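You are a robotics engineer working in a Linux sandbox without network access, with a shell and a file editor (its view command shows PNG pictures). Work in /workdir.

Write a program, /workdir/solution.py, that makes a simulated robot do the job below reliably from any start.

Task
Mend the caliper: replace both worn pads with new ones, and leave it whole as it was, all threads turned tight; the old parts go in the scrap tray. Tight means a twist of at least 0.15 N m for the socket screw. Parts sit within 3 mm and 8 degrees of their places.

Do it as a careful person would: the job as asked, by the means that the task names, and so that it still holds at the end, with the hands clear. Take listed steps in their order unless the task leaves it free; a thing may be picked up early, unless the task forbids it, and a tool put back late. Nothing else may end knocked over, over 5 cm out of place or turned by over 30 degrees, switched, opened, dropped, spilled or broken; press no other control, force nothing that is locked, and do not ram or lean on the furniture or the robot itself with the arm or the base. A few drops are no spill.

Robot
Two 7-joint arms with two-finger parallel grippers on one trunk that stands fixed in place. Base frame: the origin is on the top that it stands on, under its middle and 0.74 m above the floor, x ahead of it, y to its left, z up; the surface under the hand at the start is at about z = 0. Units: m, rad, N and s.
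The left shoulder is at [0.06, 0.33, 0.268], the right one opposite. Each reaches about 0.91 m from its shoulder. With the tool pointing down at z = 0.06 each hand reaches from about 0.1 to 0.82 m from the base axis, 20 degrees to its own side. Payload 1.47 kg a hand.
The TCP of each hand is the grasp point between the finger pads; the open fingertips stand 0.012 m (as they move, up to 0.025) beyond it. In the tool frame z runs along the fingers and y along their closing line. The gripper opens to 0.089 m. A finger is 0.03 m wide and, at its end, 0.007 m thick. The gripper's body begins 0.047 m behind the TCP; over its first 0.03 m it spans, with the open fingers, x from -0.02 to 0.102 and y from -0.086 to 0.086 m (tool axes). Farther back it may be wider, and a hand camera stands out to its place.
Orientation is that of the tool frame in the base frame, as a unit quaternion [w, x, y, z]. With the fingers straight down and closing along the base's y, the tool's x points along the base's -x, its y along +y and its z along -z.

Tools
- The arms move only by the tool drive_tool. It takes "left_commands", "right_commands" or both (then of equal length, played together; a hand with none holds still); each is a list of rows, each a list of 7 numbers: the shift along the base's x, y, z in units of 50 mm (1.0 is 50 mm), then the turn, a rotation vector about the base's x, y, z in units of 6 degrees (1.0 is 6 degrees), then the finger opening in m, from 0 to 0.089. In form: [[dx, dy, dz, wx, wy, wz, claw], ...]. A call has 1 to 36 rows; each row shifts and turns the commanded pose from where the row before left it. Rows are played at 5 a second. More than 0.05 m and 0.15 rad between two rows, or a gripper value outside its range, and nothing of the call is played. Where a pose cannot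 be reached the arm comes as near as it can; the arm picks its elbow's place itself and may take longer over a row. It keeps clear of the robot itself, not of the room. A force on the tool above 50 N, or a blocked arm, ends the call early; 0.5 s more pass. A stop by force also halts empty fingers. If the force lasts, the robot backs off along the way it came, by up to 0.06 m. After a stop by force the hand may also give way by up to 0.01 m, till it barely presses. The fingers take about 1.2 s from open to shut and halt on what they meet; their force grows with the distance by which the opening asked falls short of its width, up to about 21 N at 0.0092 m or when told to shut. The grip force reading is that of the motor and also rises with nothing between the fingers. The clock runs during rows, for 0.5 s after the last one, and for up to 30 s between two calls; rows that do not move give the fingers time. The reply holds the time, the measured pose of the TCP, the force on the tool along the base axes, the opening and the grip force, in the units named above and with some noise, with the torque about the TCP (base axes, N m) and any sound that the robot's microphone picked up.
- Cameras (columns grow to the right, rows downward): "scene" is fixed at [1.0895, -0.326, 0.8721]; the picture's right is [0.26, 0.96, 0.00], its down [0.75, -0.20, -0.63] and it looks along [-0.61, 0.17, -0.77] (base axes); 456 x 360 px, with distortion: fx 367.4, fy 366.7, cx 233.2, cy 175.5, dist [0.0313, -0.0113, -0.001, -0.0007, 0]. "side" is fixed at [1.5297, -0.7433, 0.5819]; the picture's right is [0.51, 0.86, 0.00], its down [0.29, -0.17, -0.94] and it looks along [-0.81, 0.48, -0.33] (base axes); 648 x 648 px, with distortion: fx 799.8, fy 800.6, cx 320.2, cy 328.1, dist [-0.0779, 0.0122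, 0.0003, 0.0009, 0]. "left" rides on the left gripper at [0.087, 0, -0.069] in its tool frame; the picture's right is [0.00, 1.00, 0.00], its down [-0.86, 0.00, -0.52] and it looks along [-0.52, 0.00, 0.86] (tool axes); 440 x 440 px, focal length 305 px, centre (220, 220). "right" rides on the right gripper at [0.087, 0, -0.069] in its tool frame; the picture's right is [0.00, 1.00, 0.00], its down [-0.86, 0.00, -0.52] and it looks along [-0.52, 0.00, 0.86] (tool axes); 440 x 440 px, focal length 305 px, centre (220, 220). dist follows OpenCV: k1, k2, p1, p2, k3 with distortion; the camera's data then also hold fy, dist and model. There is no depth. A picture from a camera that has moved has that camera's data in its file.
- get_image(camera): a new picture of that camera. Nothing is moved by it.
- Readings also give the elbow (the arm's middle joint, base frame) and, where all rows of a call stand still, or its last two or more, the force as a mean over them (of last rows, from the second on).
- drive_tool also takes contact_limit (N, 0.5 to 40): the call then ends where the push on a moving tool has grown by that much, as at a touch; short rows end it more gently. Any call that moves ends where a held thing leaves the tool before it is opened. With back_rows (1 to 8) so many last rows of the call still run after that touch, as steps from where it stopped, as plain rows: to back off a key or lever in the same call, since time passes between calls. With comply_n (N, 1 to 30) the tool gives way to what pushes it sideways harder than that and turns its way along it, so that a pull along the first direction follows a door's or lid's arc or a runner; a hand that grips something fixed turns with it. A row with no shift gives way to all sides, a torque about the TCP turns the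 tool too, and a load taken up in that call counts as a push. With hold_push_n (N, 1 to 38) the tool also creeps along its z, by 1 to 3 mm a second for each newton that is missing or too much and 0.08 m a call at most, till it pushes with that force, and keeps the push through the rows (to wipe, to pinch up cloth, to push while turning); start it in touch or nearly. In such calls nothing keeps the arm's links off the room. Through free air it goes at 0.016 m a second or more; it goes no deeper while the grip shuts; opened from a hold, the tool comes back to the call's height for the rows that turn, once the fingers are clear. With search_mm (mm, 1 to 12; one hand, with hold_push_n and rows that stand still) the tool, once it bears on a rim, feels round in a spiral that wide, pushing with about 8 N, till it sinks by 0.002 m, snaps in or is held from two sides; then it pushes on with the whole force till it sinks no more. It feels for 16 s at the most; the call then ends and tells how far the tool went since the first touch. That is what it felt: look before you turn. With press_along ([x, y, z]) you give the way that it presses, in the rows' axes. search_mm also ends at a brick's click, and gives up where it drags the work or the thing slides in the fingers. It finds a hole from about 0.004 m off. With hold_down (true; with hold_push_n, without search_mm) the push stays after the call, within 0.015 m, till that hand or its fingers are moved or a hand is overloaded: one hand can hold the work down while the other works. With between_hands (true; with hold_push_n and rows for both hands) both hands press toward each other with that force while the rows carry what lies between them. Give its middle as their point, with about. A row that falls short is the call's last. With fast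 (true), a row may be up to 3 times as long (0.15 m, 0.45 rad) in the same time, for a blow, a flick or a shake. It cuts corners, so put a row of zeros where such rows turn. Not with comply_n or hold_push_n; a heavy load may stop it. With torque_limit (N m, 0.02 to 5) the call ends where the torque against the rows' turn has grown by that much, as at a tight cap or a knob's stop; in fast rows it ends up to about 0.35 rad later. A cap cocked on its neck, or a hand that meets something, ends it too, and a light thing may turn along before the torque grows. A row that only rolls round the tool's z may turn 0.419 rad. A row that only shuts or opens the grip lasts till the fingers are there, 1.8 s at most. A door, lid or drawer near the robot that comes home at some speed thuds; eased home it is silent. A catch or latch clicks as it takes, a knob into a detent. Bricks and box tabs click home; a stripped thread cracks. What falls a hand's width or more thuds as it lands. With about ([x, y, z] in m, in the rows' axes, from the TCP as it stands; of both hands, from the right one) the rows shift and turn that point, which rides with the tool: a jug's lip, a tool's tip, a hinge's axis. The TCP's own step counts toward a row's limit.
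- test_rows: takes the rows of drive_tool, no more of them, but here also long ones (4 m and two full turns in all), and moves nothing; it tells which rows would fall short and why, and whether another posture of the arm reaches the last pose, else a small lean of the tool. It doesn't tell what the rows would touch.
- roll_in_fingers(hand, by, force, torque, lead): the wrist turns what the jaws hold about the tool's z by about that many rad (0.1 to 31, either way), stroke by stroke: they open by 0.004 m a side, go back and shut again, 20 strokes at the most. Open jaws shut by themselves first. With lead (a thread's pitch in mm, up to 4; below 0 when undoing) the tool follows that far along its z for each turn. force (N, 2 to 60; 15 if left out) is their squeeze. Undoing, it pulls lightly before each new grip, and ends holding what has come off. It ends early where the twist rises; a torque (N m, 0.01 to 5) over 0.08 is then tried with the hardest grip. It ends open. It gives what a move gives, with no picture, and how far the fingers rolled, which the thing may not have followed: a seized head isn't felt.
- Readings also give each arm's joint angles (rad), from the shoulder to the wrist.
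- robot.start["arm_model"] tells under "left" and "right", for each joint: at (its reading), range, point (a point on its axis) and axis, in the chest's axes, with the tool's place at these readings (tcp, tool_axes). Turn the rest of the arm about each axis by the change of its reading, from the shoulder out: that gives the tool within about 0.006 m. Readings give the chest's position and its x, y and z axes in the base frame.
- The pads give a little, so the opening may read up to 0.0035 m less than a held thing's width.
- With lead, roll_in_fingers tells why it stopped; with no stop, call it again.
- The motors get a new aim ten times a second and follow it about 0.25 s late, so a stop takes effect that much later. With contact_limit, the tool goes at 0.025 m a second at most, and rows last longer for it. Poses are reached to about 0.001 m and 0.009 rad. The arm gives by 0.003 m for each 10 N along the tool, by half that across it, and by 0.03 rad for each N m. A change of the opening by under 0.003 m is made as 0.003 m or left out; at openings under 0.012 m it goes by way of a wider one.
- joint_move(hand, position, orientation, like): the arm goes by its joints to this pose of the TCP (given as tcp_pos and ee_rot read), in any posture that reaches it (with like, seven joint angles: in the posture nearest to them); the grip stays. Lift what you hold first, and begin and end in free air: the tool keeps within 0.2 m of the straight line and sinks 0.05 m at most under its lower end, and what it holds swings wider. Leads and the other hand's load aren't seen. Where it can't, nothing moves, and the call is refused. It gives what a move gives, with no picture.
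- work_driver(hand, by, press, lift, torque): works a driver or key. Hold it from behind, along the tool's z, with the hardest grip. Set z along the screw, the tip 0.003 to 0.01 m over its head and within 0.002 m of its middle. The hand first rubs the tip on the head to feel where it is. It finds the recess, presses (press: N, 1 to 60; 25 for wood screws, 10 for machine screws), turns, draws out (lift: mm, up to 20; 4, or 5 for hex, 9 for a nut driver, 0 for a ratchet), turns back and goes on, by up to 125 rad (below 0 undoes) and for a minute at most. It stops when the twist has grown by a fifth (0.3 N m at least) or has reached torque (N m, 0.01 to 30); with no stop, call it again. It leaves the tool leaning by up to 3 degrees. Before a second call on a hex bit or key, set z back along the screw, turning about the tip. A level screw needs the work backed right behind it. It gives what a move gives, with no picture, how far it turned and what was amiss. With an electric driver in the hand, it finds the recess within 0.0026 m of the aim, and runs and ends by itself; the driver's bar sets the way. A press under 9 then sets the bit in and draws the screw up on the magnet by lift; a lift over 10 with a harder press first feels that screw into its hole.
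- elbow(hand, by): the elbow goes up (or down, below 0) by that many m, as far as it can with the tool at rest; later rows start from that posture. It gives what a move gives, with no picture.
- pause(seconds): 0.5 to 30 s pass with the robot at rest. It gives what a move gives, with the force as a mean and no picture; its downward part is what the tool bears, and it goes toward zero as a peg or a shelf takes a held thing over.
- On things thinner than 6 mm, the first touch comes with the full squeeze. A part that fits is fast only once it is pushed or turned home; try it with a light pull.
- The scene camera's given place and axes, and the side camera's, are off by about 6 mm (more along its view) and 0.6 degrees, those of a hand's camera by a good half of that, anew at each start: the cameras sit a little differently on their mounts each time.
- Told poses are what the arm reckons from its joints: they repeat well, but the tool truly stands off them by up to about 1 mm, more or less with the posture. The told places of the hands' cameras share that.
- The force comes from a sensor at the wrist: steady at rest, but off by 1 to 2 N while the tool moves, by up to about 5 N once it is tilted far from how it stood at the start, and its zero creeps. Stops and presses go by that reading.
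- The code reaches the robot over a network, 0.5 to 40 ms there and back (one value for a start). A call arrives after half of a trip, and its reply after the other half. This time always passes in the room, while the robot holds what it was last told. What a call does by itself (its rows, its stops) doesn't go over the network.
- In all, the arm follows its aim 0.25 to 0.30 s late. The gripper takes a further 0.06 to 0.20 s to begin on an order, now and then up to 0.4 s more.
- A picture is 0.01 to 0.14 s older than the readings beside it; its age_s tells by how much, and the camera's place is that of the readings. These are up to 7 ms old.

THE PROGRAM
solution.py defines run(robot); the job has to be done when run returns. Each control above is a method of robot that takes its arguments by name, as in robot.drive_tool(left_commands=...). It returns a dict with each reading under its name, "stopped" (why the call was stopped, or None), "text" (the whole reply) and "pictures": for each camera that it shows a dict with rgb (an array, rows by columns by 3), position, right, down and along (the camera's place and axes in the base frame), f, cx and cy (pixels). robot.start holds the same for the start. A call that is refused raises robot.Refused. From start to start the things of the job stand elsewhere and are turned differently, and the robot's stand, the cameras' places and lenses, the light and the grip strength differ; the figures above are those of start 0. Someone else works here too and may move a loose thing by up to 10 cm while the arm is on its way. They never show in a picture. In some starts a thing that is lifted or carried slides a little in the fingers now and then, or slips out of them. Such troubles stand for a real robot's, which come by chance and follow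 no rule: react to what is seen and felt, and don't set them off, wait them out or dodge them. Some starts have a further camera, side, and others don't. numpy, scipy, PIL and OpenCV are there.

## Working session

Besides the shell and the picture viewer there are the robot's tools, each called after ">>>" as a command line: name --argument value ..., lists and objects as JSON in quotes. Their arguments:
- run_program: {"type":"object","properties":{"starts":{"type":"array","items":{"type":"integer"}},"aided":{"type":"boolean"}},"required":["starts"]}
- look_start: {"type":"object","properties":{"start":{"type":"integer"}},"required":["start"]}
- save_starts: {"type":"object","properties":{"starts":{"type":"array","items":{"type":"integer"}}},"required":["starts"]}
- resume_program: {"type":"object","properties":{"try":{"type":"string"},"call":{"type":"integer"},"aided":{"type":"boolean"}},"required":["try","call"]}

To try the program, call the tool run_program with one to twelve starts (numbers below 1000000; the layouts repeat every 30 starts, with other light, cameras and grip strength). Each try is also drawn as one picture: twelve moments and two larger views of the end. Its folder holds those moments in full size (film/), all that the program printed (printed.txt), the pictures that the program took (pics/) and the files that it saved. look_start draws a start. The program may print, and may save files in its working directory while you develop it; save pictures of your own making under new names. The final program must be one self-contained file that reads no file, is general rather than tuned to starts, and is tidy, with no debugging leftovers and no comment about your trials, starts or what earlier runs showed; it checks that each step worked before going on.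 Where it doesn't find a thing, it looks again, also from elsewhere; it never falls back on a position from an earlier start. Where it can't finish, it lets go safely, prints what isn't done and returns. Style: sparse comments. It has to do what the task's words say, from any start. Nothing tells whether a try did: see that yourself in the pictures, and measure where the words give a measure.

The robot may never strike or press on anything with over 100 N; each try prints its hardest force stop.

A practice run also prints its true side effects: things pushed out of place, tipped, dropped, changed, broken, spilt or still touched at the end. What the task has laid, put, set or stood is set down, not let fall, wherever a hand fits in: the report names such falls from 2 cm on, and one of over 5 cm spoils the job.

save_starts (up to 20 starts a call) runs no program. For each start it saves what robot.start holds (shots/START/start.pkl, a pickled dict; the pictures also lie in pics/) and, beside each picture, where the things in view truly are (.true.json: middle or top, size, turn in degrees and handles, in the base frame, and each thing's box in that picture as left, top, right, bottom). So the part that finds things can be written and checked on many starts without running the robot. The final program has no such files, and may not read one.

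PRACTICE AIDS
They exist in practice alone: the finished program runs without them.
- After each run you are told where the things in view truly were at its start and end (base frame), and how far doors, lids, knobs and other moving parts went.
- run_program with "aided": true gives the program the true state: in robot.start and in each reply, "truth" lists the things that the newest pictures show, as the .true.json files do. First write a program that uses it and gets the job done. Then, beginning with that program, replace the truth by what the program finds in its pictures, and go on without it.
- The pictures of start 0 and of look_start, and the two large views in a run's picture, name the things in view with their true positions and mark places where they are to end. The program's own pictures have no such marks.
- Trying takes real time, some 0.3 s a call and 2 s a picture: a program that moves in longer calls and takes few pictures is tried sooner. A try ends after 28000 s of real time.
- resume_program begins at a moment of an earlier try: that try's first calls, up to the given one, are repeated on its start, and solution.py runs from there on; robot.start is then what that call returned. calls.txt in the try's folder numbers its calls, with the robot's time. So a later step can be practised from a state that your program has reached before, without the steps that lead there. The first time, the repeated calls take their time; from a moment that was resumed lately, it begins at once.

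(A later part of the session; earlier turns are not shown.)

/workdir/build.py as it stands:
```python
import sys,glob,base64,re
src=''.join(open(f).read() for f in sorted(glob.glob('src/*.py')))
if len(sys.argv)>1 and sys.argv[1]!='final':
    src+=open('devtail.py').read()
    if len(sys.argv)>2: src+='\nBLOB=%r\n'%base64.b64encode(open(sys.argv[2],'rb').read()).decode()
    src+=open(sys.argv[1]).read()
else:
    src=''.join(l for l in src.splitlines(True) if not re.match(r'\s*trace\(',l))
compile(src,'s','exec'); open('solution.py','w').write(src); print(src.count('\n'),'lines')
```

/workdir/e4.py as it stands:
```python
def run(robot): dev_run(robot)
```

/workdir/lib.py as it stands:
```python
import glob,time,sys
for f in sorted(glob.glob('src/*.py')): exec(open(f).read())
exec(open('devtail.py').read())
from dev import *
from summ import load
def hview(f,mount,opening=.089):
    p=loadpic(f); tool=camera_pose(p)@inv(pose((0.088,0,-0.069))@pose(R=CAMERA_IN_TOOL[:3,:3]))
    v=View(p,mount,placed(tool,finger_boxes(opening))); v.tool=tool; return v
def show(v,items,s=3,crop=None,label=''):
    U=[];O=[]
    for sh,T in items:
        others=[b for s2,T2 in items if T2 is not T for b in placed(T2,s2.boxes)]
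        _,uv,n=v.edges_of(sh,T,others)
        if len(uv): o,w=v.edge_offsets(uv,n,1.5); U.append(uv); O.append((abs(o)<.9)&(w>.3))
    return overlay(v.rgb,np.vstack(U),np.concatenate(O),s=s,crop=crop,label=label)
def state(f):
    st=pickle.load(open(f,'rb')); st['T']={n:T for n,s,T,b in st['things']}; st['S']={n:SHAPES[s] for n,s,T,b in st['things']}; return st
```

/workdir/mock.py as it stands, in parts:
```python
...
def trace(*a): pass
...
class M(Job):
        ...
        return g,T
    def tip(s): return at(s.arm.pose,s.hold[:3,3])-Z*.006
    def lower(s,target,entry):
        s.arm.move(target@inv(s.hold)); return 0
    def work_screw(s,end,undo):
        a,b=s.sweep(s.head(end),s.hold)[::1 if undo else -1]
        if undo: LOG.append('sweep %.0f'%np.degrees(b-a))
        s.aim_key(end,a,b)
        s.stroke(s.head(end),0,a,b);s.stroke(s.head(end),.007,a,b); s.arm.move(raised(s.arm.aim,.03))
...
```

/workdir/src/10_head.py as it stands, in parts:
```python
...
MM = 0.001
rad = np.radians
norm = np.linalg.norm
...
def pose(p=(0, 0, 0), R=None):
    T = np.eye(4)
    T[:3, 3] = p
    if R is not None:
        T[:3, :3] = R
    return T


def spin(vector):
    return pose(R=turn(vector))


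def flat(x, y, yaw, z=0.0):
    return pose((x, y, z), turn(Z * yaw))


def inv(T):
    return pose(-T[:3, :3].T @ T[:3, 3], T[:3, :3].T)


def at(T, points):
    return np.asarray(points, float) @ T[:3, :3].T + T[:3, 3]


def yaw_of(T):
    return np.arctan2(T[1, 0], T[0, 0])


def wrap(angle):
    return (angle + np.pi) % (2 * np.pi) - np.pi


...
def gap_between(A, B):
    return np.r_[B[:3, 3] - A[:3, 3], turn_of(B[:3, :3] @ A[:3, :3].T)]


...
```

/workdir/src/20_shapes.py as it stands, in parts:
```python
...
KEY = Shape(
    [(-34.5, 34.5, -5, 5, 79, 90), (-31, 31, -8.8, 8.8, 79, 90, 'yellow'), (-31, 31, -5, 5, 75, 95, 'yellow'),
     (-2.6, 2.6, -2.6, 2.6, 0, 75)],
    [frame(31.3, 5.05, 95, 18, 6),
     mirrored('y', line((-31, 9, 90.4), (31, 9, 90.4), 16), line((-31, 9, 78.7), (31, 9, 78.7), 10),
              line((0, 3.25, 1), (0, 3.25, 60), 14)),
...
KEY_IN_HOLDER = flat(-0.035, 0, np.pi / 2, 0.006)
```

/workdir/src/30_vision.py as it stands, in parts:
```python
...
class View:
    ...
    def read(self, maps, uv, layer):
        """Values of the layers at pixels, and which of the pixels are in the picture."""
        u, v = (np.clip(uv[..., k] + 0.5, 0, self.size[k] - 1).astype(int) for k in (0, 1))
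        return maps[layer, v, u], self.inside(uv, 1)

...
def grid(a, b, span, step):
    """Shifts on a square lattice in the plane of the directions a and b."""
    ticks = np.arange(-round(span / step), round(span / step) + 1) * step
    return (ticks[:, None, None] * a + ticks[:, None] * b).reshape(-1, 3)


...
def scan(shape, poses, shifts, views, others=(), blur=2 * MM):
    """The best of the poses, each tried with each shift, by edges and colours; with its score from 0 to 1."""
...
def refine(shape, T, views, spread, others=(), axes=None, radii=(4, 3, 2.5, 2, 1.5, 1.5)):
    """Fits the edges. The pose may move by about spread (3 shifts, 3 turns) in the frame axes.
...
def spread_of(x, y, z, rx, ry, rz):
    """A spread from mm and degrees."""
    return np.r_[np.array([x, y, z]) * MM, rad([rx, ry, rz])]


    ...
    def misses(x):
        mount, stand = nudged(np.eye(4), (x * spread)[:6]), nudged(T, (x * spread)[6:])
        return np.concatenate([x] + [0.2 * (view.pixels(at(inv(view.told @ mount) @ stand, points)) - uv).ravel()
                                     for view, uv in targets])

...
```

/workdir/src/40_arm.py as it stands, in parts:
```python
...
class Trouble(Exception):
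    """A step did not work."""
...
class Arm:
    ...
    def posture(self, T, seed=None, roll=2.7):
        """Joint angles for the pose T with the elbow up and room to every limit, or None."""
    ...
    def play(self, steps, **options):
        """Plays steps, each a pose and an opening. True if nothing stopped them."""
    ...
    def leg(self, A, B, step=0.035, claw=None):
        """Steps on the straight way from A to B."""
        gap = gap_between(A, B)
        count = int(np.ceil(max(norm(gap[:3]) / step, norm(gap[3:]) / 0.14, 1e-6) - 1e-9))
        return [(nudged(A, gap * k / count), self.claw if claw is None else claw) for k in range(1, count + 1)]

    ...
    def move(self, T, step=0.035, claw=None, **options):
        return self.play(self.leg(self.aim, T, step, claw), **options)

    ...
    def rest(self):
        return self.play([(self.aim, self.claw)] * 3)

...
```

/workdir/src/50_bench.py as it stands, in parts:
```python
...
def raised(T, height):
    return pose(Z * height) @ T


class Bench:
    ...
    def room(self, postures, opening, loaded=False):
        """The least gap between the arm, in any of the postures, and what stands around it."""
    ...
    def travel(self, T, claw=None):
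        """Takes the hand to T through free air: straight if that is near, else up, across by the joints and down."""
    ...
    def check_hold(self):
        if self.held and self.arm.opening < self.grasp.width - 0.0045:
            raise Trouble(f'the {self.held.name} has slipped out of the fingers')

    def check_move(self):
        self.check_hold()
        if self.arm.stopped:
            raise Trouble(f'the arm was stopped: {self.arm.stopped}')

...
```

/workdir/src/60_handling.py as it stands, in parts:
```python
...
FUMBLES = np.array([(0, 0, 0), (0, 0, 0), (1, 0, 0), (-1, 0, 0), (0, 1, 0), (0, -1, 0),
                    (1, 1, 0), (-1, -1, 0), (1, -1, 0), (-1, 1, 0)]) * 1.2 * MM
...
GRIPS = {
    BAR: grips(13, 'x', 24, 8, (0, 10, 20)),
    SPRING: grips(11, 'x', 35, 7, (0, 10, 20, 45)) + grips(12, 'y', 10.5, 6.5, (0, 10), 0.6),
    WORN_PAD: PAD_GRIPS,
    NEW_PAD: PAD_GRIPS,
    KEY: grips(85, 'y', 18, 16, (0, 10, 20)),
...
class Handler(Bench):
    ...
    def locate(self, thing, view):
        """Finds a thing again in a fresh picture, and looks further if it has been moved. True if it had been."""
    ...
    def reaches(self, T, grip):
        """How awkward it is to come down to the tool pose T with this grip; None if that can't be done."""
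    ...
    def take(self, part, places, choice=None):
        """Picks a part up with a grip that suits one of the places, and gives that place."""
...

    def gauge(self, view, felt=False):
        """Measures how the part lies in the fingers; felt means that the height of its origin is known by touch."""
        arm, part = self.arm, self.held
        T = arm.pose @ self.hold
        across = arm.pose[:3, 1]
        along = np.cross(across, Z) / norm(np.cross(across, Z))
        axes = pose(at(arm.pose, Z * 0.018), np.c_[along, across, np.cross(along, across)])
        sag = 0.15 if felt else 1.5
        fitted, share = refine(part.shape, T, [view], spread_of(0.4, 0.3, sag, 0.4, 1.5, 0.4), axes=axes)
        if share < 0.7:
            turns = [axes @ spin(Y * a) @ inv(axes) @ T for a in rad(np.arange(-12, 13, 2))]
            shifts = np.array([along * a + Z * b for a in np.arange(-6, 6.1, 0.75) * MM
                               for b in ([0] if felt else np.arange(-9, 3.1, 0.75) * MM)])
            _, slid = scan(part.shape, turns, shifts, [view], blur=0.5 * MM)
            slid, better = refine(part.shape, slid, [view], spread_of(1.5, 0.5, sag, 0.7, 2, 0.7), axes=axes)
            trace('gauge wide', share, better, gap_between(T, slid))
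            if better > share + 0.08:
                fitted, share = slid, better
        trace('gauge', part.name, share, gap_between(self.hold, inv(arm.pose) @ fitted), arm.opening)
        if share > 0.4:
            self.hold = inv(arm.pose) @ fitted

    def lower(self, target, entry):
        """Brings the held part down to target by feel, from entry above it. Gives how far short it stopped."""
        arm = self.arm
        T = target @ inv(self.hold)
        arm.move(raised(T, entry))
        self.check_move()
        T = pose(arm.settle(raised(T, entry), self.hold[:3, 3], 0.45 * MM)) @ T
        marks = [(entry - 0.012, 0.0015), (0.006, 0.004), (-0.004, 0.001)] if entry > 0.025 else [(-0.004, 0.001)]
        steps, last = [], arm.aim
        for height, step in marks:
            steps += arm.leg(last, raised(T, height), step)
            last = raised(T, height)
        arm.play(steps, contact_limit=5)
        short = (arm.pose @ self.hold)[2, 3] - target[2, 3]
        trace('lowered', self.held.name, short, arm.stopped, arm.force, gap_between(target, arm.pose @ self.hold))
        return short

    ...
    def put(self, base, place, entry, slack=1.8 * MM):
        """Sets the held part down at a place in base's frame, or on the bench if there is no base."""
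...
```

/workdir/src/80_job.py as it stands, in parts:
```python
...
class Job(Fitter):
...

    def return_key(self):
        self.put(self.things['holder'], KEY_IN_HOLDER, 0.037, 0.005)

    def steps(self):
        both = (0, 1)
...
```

```bash
cd /workdir; cut -c1-230 runs/016_start0/printed.txt | grep -v 'TRUE [nprwlbk]' | head -70
```

```text
[24 0s] ===== 1 undo screw 1
[26 62s]      TRUE socket screw [0.607, -0.1, 0.114] 135.0 [0.013, 0.013, 0.028]
[26 62s]      TRUE socket screw [0.525, -0.182, 0.114] 135.0 [0.013, 0.013, 0.028]
[26 62s]      TRUE hex key [0.582, -0.126, 0.197] 54.0 [0.07, 0.018, 0.095]
[26 62s]      TRUE scrap tray [0.272, 0.018, 0.015] 169.0 [0.17, 0.17, 0.03]
[26 62s] gauge key 0.7808 [-0.4 -0.5  0.8  4.9  3.5  2.5] 0.018
[28 65s] felt 0.0 [-0.38  0.17  1.25]
[30 66s]      TRUE hex key [0.606, -0.1, 0.197] 54.0 [0.07, 0.018, 0.095]
[30 66s] gauge key 0.8219 [-0.1 -0.5  0.1  0.9 -2.9 -2.2] 0.018
[31 67s]   drawn [ 0.0367  0.2792 21.9707] [ 0.08  0.23 -0.37]
[33 72s] stroke [ 0.0627 -0.4833  0.6722] [-0.3  0.3  3.2] [-0.04  0.09 -0.01] [ 0.738 -2.423] None
[34 74s]   drawn [ 0.0627 -0.3833  3.3722] [ 0.2  0.2 -0.3]
[36 81s] stroke [ 0.1919 -0.1736  4.0688] [-1.5 -0.3  4.3] [-0.02  0.1   0.  ] [ 0.672 -2.449] None
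[40 90s]      TRUE socket screw [0.607, -0.1, 0.116] -16.0 [0.013, 0.013, 0.028]
[40 90s]      TRUE hex key [0.582, -0.125, 0.199] 54.0 [0.07, 0.018, 0.095]
[40 90s] gauge key 0.7671 [-0.3  0.3 -0.1 -0.5 -0.3  0.5] 0.018
[42 93s] felt -0.0001 [-0.52  0.01  1.34]
[44 95s]      TRUE hex key [0.606, -0.1, 0.198] 54.0 [0.07, 0.018, 0.095]
[44 95s] gauge key 0.8219 [ 1.2  0.5 -0.1 -4.1  7.7  0.3] 0.018
[45 96s]   drawn [-1.1887 -0.36   22.4257] [ 0.27  0.12 -0.19]
[47 101s] stroke [-0.6055  0.3683  3.7253] [-0.5  0.1  2.8] [-0.01  0.   -0.01] [ 0.744 -2.419] None
[51 110s]      TRUE socket screw [0.607, -0.1, 0.117] -76.0 [0.013, 0.013, 0.028]
[51 110s]      TRUE hex key [0.583, -0.125, 0.199] 54.0 [0.07, 0.018, 0.095]
[51 110s] gauge key 0.7945 [-0.6 -0.2  0.2 -1.9 -4.3 -1.8] 0.018
[53 113s] felt -0.0005 [-0.36  0.15  1.31]
[55 114s]      TRUE hex key [0.607, -0.1, 0.198] 54.0 [0.07, 0.018, 0.095]
[55 114s] gauge key 0.863 [ 0.9  0.3 -0.1  0.3  7.1  0.9] 0.018
[56 115s]   drawn [-1.7655 -0.6059 22.68  ] [-0.36  0.36 -0.5 ]
[58 120s] stroke [-1.5719  0.2587  3.88  ] [-2.9  0.   2.5] [0.1  0.36 0.  ] [ 0.754 -2.412] None
[62 130s]      TRUE socket screw [0.607, -0.1, 0.118] 164.0 [0.013, 0.013, 0.028]
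[62 130s]      TRUE hex key [0.583, -0.125, 0.198] 54.0 [0.07, 0.018, 0.095]
[62 130s] gauge key 0.7808 [-0.6 -0.1  0.2  1.5 -5.   0.3] 0.018
[64 133s] felt -0.0001 [-0.56  0.08  1.41]
[66 134s] gauge key 0.8082 [-0.2  0.   0.  -0.7 -1.5 -0.4] 0.018
[67 135s]   drawn [ 1.2853  0.1516 22.276 ] [ 0.2   0.12 -0.64]
[69 140s] stroke [1.2051 0.0082 4.5835] [ 2.2 -0.8  2.8] [-0.12 -0.24  0.  ] [ 0.77 -2.41] None
[73 149s]      TRUE socket screw [0.607, -0.1, 0.119] 45.0 [0.013, 0.013, 0.028]
[73 149s]      TRUE hex key [0.582, -0.125, 0.198] 54.0 [0.07, 0.018, 0.095]
[73 149s] gauge key 0.7808 [-0.4  0.1 -0.6 -1.8 -2.4 -0.7] 0.018
[75 152s] felt 0.0003 [-0.75 -0.06  1.93]
[77 153s]      TRUE hex key [0.606, -0.101, 0.198] 54.0 [0.07, 0.018, 0.095]
[77 153s] gauge key 0.7123 [-0.3  0.2  0.  -0.2 -2.9  0.9] 0.018
[78 154s]   drawn [-0.4231 -1.6535 21.6349] [-0.3   0.3  -0.43]
[80 159s] stroke [ 0.278  -1.2375  5.2403] [ 0.3 -0.7  2.8] [-0.15 -0.12  0.01] [ 0.785 -2.4  ] None
[84 169s]      TRUE socket screw [0.607, -0.1, 0.12] -16.0 [0.013, 0.013, 0.028]
[84 169s] gauge wide 0.6986 0.7123 [ 0.2 -0.1  0.2 -0.  -0.9 -0.9]
[84 169s] gauge key 0.6986 [-0.  -0.2 -0.2  1.  -0.4  0.3] 0.018
[86 172s] felt -0.0004 [-0.49  0.03  1.87]
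[88 173s] gauge key 0.7671 [-0.   0.2  0.1 -1.1 -1.  -0.5] 0.018
[89 174s]   drawn [-0.2836  1.6739 22.0107] [-0.06  0.3  -0.4 ]
[91 179s] stroke [-0.2165  1.4116  6.7102] [-0.6  2.4  2.9] [ 0.05 -0.03  0.  ] [ 0.796 -2.414] None
[95 188s]      TRUE socket screw [0.607, -0.1, 0.121] -75.0 [0.013, 0.013, 0.028]
[95 188s] gauge key 0.7183 [-0.4 -0.1  0.4 -0.2 -4.8 -0.3] 0.018
[97 191s] felt -0.0003 [-0.22  0.23  1.43]
[99 192s] gauge key 0.7324 [-0.6 -0.1 -0.1  0.3 -1.   0.3] 0.018
[100 193s]   drawn [-1.1575 -0.6633 21.7931] [ 0.18  0.01 -0.33]
[102 198s] stroke [-0.4424 -0.6699  7.0843] [-1.6 -0.7  1.5] [-0.15  0.17  0.01] [ 0.798 -2.4  ] None
[106 207s]      TRUE socket screw [0.607, -0.1, 0.122] -126.0 [0.013, 0.013, 0.028]
[106 207s]      TRUE hex key [0.582, -0.126, 0.199] 54.0 [0.07, 0.018, 0.095]
[106 207s] gauge key 0.7324 [-0.4 -0.2  0.4  4.  -8.6  2.4] 0.018
[108 210s] felt -0.0008 [-0.1  -0.03  1.37]
[110 212s] gauge key 0.7324 [-0.1 -0.2  0.1  0.5 -2.1 -1.6] 0.018
[111 212s]   drawn [ 1.0141  1.1617 21.9639] [-0.3   0.21 -0.06]
[113 218s] stroke [1.2235 0.4115 6.5655] [ 2.7  1.3 -0.8] [ 0.06 -0.25  0.  ] [ 0.796 -2.417] None
[117 227s]      TRUE socket screw [0.607, -0.1, 0.122] 51.0 [0.013, 0.013, 0.028]
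[117 227s] gauge key 0.7606 [ 0.4 -0.5 -0.6  9.6  6.3  2.5] 0.018
[119 230s] felt -0.0002 [-0.61 -0.05  1.43]
[121 231s] gauge key 0.831 [ -0.3   1.    0.  -12.8  -3.4  -3.4] 0.018
[122 232s]   drawn [-1.8966  2.309  22.3858] [-0.06  0.32 -0.4 ]
[124 237s] stroke [-0.4019  0.362   6.9731] [-0.1  1.1  2.4] [0.05 0.06 0.01] [ 0.798 -2.407] None
```

```bash
cd /workdir; cat > src/70_screws.py <<'E'

# ---------------------------------------------------------------- screws

PITCH, THREAD, SOCKET = 1.25 * MM, 7.3 * MM, 4.3 * MM
HEAD_TOP, BAR_TOP = 0.128, 0.1285
TIGHT = 0.35


class Fitter(Handler):
    """Turns the screws with the key, stroke by stroke, and follows them by the depth of its tip."""

    def head(self, end):
        """The top of a screw's head when it is home."""
        return at(self.things['caliper'].pose, (0, end * 0.058, HEAD_TOP))

    def sweep(self, head, hold):
        """The widest range of the key's yaw, in whole sixths of a turn, that the arm can follow over a head."""
        step, good = rad(5), []
        for yaw in np.arange(72) * step:
            postures = [self.arm.posture(flat(*head[:2], yaw, head[2] + h) @ inv(hold), roll=2.73) for h in (0, 0.03)]
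            good.append(all(p is not None for p in postures) and self.room(postures[:1], 0.018) > 0.008)
        count, first = max((len(list(itertools.takewhile(bool, good[k:] + good[:k]))), k) for k in range(72))
        middle, half = (first + (count - 1) / 2) * step, np.clip((count - 1) // 12, 0, 5) * np.pi / 6
        return middle - half, middle + half

    def take_key(self):
        key, heads = self.things['key'], [self.head(end) for end in (-1, 1)]
        choice = []
        for grip in sorted(GRIPS[KEY], key=lambda grip: grip.cost):
            if all(grip.cost <= other.cost for other in choice) and self.reaches(key.pose @ grip.tool, grip) is not None:
                span = min(np.ptp(self.sweep(head, inv(grip.tool))) for head in heads)
                choice += [grip._replace(cost=grip.cost + max(4 - span, 0))] * int(span > 1)
        if not choice:
            raise Trouble('the key cannot be worked on the screws')
        self.take(key, lambda: [(0, key.pose)], choice)

    def return_key(self):
        self.put(self.things['holder'], KEY_IN_HOLDER, 0.037, 0.005)

    def key_at(self, point, yaw):
        return flat(*point[:2], yaw, point[2]) @ inv(self.hold)

    def tip(self, tool):
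        return at(tool, self.hold[:3, 3])

    def key_yaw(self, near):
        return near + wrap(yaw_of(self.arm.aim @ self.hold) - near)

    def arc(self, point, start, end, step=0.41):
        """Steps that turn the key on its tip; they may be long only as far as the hand just rolls."""
        tool = inv(self.hold)
        step = min(step, max(0.14, 1 / max(norm(tool[:2, 3]) / (0.9 * MM), norm(tool[:2, 2]) / 0.08, 1)))
        count = max(int(np.ceil(abs(end - start) / step)), 1)
        return [(self.key_at(point, yaw), 0) for yaw in np.linspace(start, end, count + 1)[1:]]

    def press(self, steps, **options):
        """Plays steps while the key is pushed down."""
        arm = self.arm
        done = arm.play(steps, hold_push_n=5, press_along=[0, 0, -1], **options)
        arm.aim = raised(arm.aim, arm.pose[2, 3] - arm.aim[2, 3] - done * 1.5 * MM)
        self.check_hold()

    def hop(self, point, height):
        """Lifts the key's tip to height and takes it over to point."""
        arm = self.arm
        way = [arm.aim, raised(arm.aim, max(height - self.tip(arm.aim)[2], 0))]
        way += [self.key_at(np.r_[point[:2], z], self.key_yaw(0)) for z in (height, point[2])]
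        arm.play([step for A, B in zip(way, way[1:]) for step in arm.leg(A, B) * 2])
        self.check_move()

    def feel(self, point, gap):
        """Touches down on a point from gap above it. Gives how much higher the tip came to rest."""
        self.hop(point + Z * gap, HEAD_TOP + 0.017)
        self.press([(self.arm.aim, 0)] * 8)
        trace('felt', self.tip(self.arm.pose)[2] - point[2], self.arm.force)
        return self.tip(self.arm.pose)[2] - point[2]

    def feel_screw(self, end, rise):
        """Feels the key's length on the bar and then the rim of a screw's head. Gives how far that stands out."""
        arm, caliper = self.arm, self.things['caliper']
        longer = self.feel(at(caliper.pose, (0, end * 0.026, BAR_TOP)), 0.005)
        self.hold = inv(arm.pose) @ raised(arm.pose @ self.hold, -longer)
        return self.feel(at(caliper.pose, (0, end * 0.0525, HEAD_TOP)), rise + 0.005)

    def aim_key(self, end, first, last):
        """Brings the key over the bar near a screw and sights the key and the caliper."""
        arm, caliper = self.arm, self.things['caliper']
        spot = at(caliper.pose, (0, end * 0.026, BAR_TOP + 0.022))
        yaw = next((yaw for yaw in np.linspace(first, last, 20)
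                    if arm.posture(self.key_at(spot + Z * 0.008, yaw), roll=2.75) is not None), first)
        self.travel(self.key_at(spot, yaw))
        view = arm.view()
        self.gauge(view)
        self.locate(caliper, view)

    def draw_key(self, height):
        """Draws the key up till its tip is at height, working it loose if it binds."""
        arm = self.arm
        for wiggle in (0.05, -0.1, 0.1, -0.1, 0):
            if arm.move(raised(arm.aim, max(height - self.tip(arm.aim)[2], 0)), 0.004, contact_limit=10):
                return
            trace('BINDS', arm.force, arm.moment, self.tip(arm.pose))
            self.check_hold()
            arm.play(self.arc(self.tip(arm.aim) - Z * MM, self.key_yaw(0), self.key_yaw(0) + wiggle) * 2)
        raise Trouble('the key is stuck in a screw')

    def stroke(self, head, rise, start, end, step=0.41, **options):
        """Sets the key into a head that stands at rise and turns it. Gives the rise that its tip then tells."""
        arm = self.arm
        over = head + Z * (rise + 0.0035)
        self.draw_key(max(over[2], self.tip(arm.pose)[2] + 0.003))
        trace('  drawn', (self.tip(arm.pose) - head) * 1000, arm.force)
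        back = self.arc(self.tip(arm.aim), self.key_yaw((start + end) / 2), start)
        arm.play(back + arm.leg(back[-1][0], self.key_at(over, start)))
        self.check_move()
        self.press([(arm.aim, 0)] * 3 + self.arc(over, start, end, step), **options)
        trace('stroke', (self.tip(arm.pose) - head) * 1000 + [0, 0, 4.3], arm.force, arm.moment, arm.joints[[2, 6]], arm.stopped)
        return self.tip(arm.pose)[2] - head[2] + SOCKET

    def tighten(self, head, end):
        """Goes on turning a seated screw in small steps. True once the twist is well over what is asked."""
        arm = self.arm
        yaw, twist = self.key_yaw(end + 2.6), 0
        while twist < TIGHT and yaw > end - 0.1:
            steps = self.arc(np.r_[head[:2], self.tip(arm.aim)[2]], yaw, yaw - 0.1, 0.05)
            self.press(steps + steps[-1:] * 2)
            twist, yaw = arm.moment[2], yaw - 0.1
            trace('tighten', twist, self.tip(arm.pose)[2] - head[2] + SOCKET)
        for _ in range(8):
            if arm.moment[2] > 0.08:
                arm.play(self.arc(self.tip(arm.aim), yaw, yaw + 0.04) * 2)
                yaw += 0.04
                trace('eased', arm.moment)
        return twist >= TIGHT

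    def run_out(self, head, rise, first, last):
        """Undoes a screw till it must be free, or till the key misses. True in the first case."""
        gain = (last - first) / (2 * np.pi) * PITCH
        for _ in range(int(1.5 * THREAD / gain) + 3):
            told = self.stroke(head, min(rise, THREAD), first, last)
            if not -0.002 < told - min(rise + gain, THREAD) < 0.0027:
                break
            rise = min(told, rise + gain) if told < THREAD - 0.6 * MM else rise + gain
            if rise > THREAD + 0.6 * PITCH:
                return True
        return False

    def run_in(self, head, rise, first, last):
        """Does a screw up till it is tight, or till the key misses or the screw won't go on. True if tight."""
        gain, idle = (first - last) / (2 * np.pi) * PITCH, 0
        while idle < 2 * PITCH:
            near = rise - idle < gain + 0.6 * MM
            told = self.stroke(head, rise, first, last, 0.14 if near else 0.41, torque_limit=0.15)
            if not -0.002 - gain < told - rise < 0.0027:
                break
            idle, rise = (0, told) if told < rise - 0.3 * MM else (idle + gain, rise)
            if self.arm.stopped and (rise - idle > 0.002 or self.tighten(head, last)):
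                return rise - idle <= 0.002
        return False

    def work_screw(self, end, undo):
        """Turns a screw out till it is free of its thread, or in till it is tight."""
        rise, done = 0 if undo else THREAD + 0.002, False
        for attempt, offset in enumerate(FUMBLES * 1.3):
            slide = gap_between(inv(self.grasp.tool), self.hold)
            if not done and (attempt % 3 == 2 or slide[2] > 0.006 or abs(slide[4]) > 0.06):
                self.return_key()
                self.take_key()
            first, last = self.sweep(self.head(end), self.hold)[::1 if undo else -1]
            self.aim_key(end, *((last, first) if done else (first, last)))
            rise = self.feel_screw(end, THREAD if attempt else rise)
            if done and (rise > THREAD - 0.8 * MM if undo else rise < 0.8 * MM):
                return self.draw_key(HEAD_TOP + 0.025)
            done = (self.run_out if undo else self.run_in)(self.head(end) + offset, rise, first, last)
            self.draw_key(HEAD_TOP + 0.023)
        raise Trouble('a screw could not be turned ' + ('out' if undo else 'tight'))
E
python3 - <<'E'
s=open('src/80_job.py').read()
s=s.replace('''    def return_key(self):
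        self.put(self.things['holder'], KEY_IN_HOLDER, 0.037, 0.005)

''','')
open('src/80_job.py','w').write(s)
s=open('src/60_handling.py').read()
old=s[s.index("    def gauge("):s.index("    def lower(")]
new='''    def gauge(self, view):
        """Looks whether the part has slid in the fingers, and if so how it lies now."""
        arm, part = self.arm, self.held
        T = arm.pose @ self.hold
        across = arm.pose[:3, 1]
        along = np.cross(across, Z) / norm(np.cross(across, Z))
        axes = pose(at(arm.pose, Z * 0.018), np.c_[along, across, np.cross(along, across)])
        fitted, share = refine(part.shape, T, [view], spread_of(0.4, 0.3, 1.5, 0.4, 1, 0.4), axes=axes)
        if share < 0.7:
            turns = [axes @ spin(Y * a) @ inv(axes) @ T for a in rad(np.arange(-14, 15, 2))]
            _, slid = scan(part.shape, turns, grid(along, Z, 0.0075, 0.75 * MM) - Z * 0.003, [view], blur=0.5 * MM)
            slid, better = refine(part.shape, slid, [view], spread_of(1.5, 0.5, 1.5, 0.7, 2, 0.7), axes=axes)
            trace('gauge wide', share, better, gap_between(T, slid))
            if better > share + 0.08:
                fitted, share = slid, better
        change = gap_between(inv(axes) @ T, inv(axes) @ fitted)
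        trace('gauge', part.name, share, change, arm.opening)
        if share > 0.4 and (np.abs(change) > spread_of(1.5, 1.5, 1.5, 1.5, 1.2, 1.5)).any():
            trace('SLID')
            self.hold = inv(arm.pose) @ fitted

'''
s=s.replace(old,new)
open('src/60_handling.py','w').write(s)
s=open('mock.py').read()
s=s.replace("    def tip(s): return at(s.arm.pose,s.hold[:3,3])-Z*.006\n","    def feel(s,*a): Job.feel(s,*a); return 0\n").replace("s.aim_key(end,a,b)","s.aim_key(end,a,b); s.feel_screw(end,.007)")
open('mock.py','w').write(s)
E
python3 mock.py 0 | cut -c1-400; python3 build.py e4.py runs/015_start0/state_024.pkl
```

```text
0 OK 10s cpu jointjump [-0.9  0.2  0.6 -0.1  0.4 -0.  -0.4]|key w18 lean0->0 tilt0|sweep 300|sweep 300|bar w24 lean0->0 tilt0|spring1 w35 lean0->0 tilt0|spring2 w35 lean0->0 tilt0|wornpad1 w30 lean20->48 tilt68|wornpad2 w30 lean30->38 tilt68|newpad1 w30 lean10->10 tilt0|newpad2 w30 lean0->0 tilt0|spring1 w35 lean0->0 tilt0|spring2 w35 lean0->0 tilt0|bar w24 lean0->0 tilt0|key w18 lean0->0 tilt0
1421 lines
```

>>> resume_program --try "015_start0" --call 24 --aided true

```text
start 0: the program ran to its end; ended at 804 s after 390 calls; force stops 0; side effects: none; picture: runs/017_start0/film.png
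truly, at the start (base frame, m): new brake pad middle [0.762, -0.29, 0.04], turned 118.0 degrees; pad spring middle [0.583, -0.124, 0.099], turned 135.0 degrees; new brake pad middle [0.719, -0.313, 0.04], turned 118.0 degrees; pad spring middle [0.549, -0.158, 0.099], turned 135.0 degrees; retaining bar middle [0.566, -0.141, 0.119], turned 135.0 degrees; socket screw middle [0.607, -0.1, 0.114], turned 135.0 degrees; socket screw middle [0.525, -0.182, 0.114], turned 135.0 degrees; worn pad middle [0.582, -0.125, 0.072], turned 135.0 degrees; worn pad middle [0.55, -0.157, 0.072], turned -45.0 degrees; scrap tray top [0.272, 0.018, 0.004], turned 169.0 degrees; leaflet middle [0.364, -0.46, 0.133], turned 134.0 degrees; brake caliper middle [0.566, -0.141, 0.072], turned 135.0 degrees; hex key middle [0.599, -0.461, 0.054], turned -167.0 degrees; scrap tray middle [0.272, 0.018, 0.015], turned 169.0 degrees; key holder middle [0.591, -0.427, 0.018], turned 103.0 degrees
truly, at the end (base frame, m): new brake pad middle [0.58, -0.128, 0.072], turned 135.0 degrees; pad spring middle [0.583, -0.124, 0.099], turned 135.0 degrees; new brake pad middle [0.553, -0.155, 0.072], turned -45.0 degrees; pad spring middle [0.55, -0.158, 0.099], turned -45.0 degrees; retaining bar middle [0.566, -0.141, 0.119], turned 135.0 degrees; socket screw middle [0.607, -0.1, 0.114], turned -39.0 degrees; socket screw middle [0.525, -0.182, 0.114], turned -147.0 degrees; worn pad middle [0.266, -0.016, 0.009], turned 169.0 degrees; worn pad middle [0.279, 0.052, 0.009], turned -11.0 degrees; scrap tray top [0.272, 0.018, 0.004], turned 169.0 degrees; hex key middle [0.6, -0.461, 0.054], turned -167.0 degrees; key holder middle [0.591, -0.427, 0.018], turned 102.0 degrees; leaflet middle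 [0.364, -0.46, 0.133], turned 134.0 degrees; pad holder middle [0.741, -0.301, 0.013], turned 118.0 degrees; brake caliper middle [0.566, -0.141, 0.072], turned 135.0 degrees
 3.6] [-0.09  0.13  0.  ] [0.021 2.621] None
[369 703s]   drawn [0.1818 0.0006 6.5438] [ 0.2  0.4 -0.6]
[371 711s] stroke [ 0.2622 -0.2489  2.941 ] [-1.7 -0.3  4.3] [-0.15  0.08  0.  ] [0.031 2.628] None
[372 712s]   drawn [0.0904 0.4218 5.7519] [-0.6  0.5 -0.7]
[374 719s] stroke [-0.3021 -0.4784  6.4414] [-1.   0.1  4.4] [-0.02  0.05  0.  ] [0.044 2.621] None
[377 728s]      TRUE socket screw [0.525, -0.182, 0.117] 177.0 [0.013, 0.013, 0.028]
[377 728s]      TRUE hex key [0.547, -0.159, 0.194] -13.0 [0.07, 0.018, 0.095]
[377 728s] gauge wide 0.4933 0.7927 [  0.1  -0.1  -2.5  -8.6 -22.1   3.2]
[377 728s] gauge key 0.7927 [  0.1  -0.1  -2.5  -3.5 -23.4   3.3] 0.018
[377 728s] SLID
[379 732s] felt 0.002 [-1.36 -0.09  3.42]
[381 736s] felt 0.0025 [-1.03 -0.18  2.75]
[382 737s]   drawn [4.2363 3.8766 5.229 ] [-0.4  0.3 -0.5]
[384 742s] stroke [-0.3727  0.1268  0.9342] [-1.  -0.4  4.1] [-0.22  0.03  0.01] [-0.007  2.639] None
[385 743s]   drawn [-0.4727  0.3268  3.8342] [ 0.   0.1 -0.6]
[388 756s] stroke [-0.0567 -0.3827 -0.1668] [-1.3 -0.1  3.9] [-0.09  0.01  0.  ] [0.012 2.632] None
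[389 757s]   drawn [-0.1567 -0.2827  2.5332] [-0.4  0.5  0. ]
[391 763s]   <drive_tool> stopped in row 14 (right hand): the torque grew by the amount asked; t
[391 763s] stroke [-0.2765 -0.0773 -0.5686] [-0.2  0.4  1. ] [-0.08 -0.03 -0.01] [ 0.117 -1.401] stopped in row 14 (right hand): the torque grew by the amount asked; t
[392 765s] tighten 0.18 -0.0006
[393 766s] tighten 0.32 -0.0006
[394 767s] tighten 0.39 -0.0006
[395 768s] eased [-0.1   0.1   0.03]
[396 770s]   <drive_tool> stopped in row 4 (right hand): TOUCH
[396 770s] BINDS [-1.3  0.8 -0.6] [-0.06  0.12  0.03] [ 0.5243 -0.182   0.1236]
[400 778s]      TRUE socket screw [0.525, -0.182, 0.114] -147.0 [0.013, 0.013, 0.028]
[400 778s]      TRUE hex key [0.548, -0.159, 0.198] 48.0 [0.07, 0.018, 0.095]
[400 778s] gauge key 0.8375 [ 0.7  0.1 -0.2  2.8 -1.3 -2.1] 0.018
[402 782s] felt -0.0003 [-0.91 -0.05  3.24]
[404 786s] felt 0.0003 [-0.9  -0.06  2.15]
[406 789s] STATE 17
[406 789s] ===== 17 put the key back
[408 793s]      TRUE hex key [0.6, -0.462, 0.102] -167.0 [0.07, 0.018, 0.095]
[408 793s] gauge key 0.8354 [-1.6  0.6  0.3  7.4 18.6 -1. ] 0.018
[408 793s] SLID
[408 793s] locate holder 0.8056 [-0.3  0.1  0.  -0.6  0.6 -0.8]
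[411 800s]   <drive_tool> stopped in row 23 (right hand): TOUCH
[411 800s] lowered key 0.0006 stopped in row 23 (right hand): TOUCHu [-0.7  0.   0.8] [ 0.7 -0.3  0.6 -4.3 -4.2 -2.6]
[414 804s] STATE 18
```

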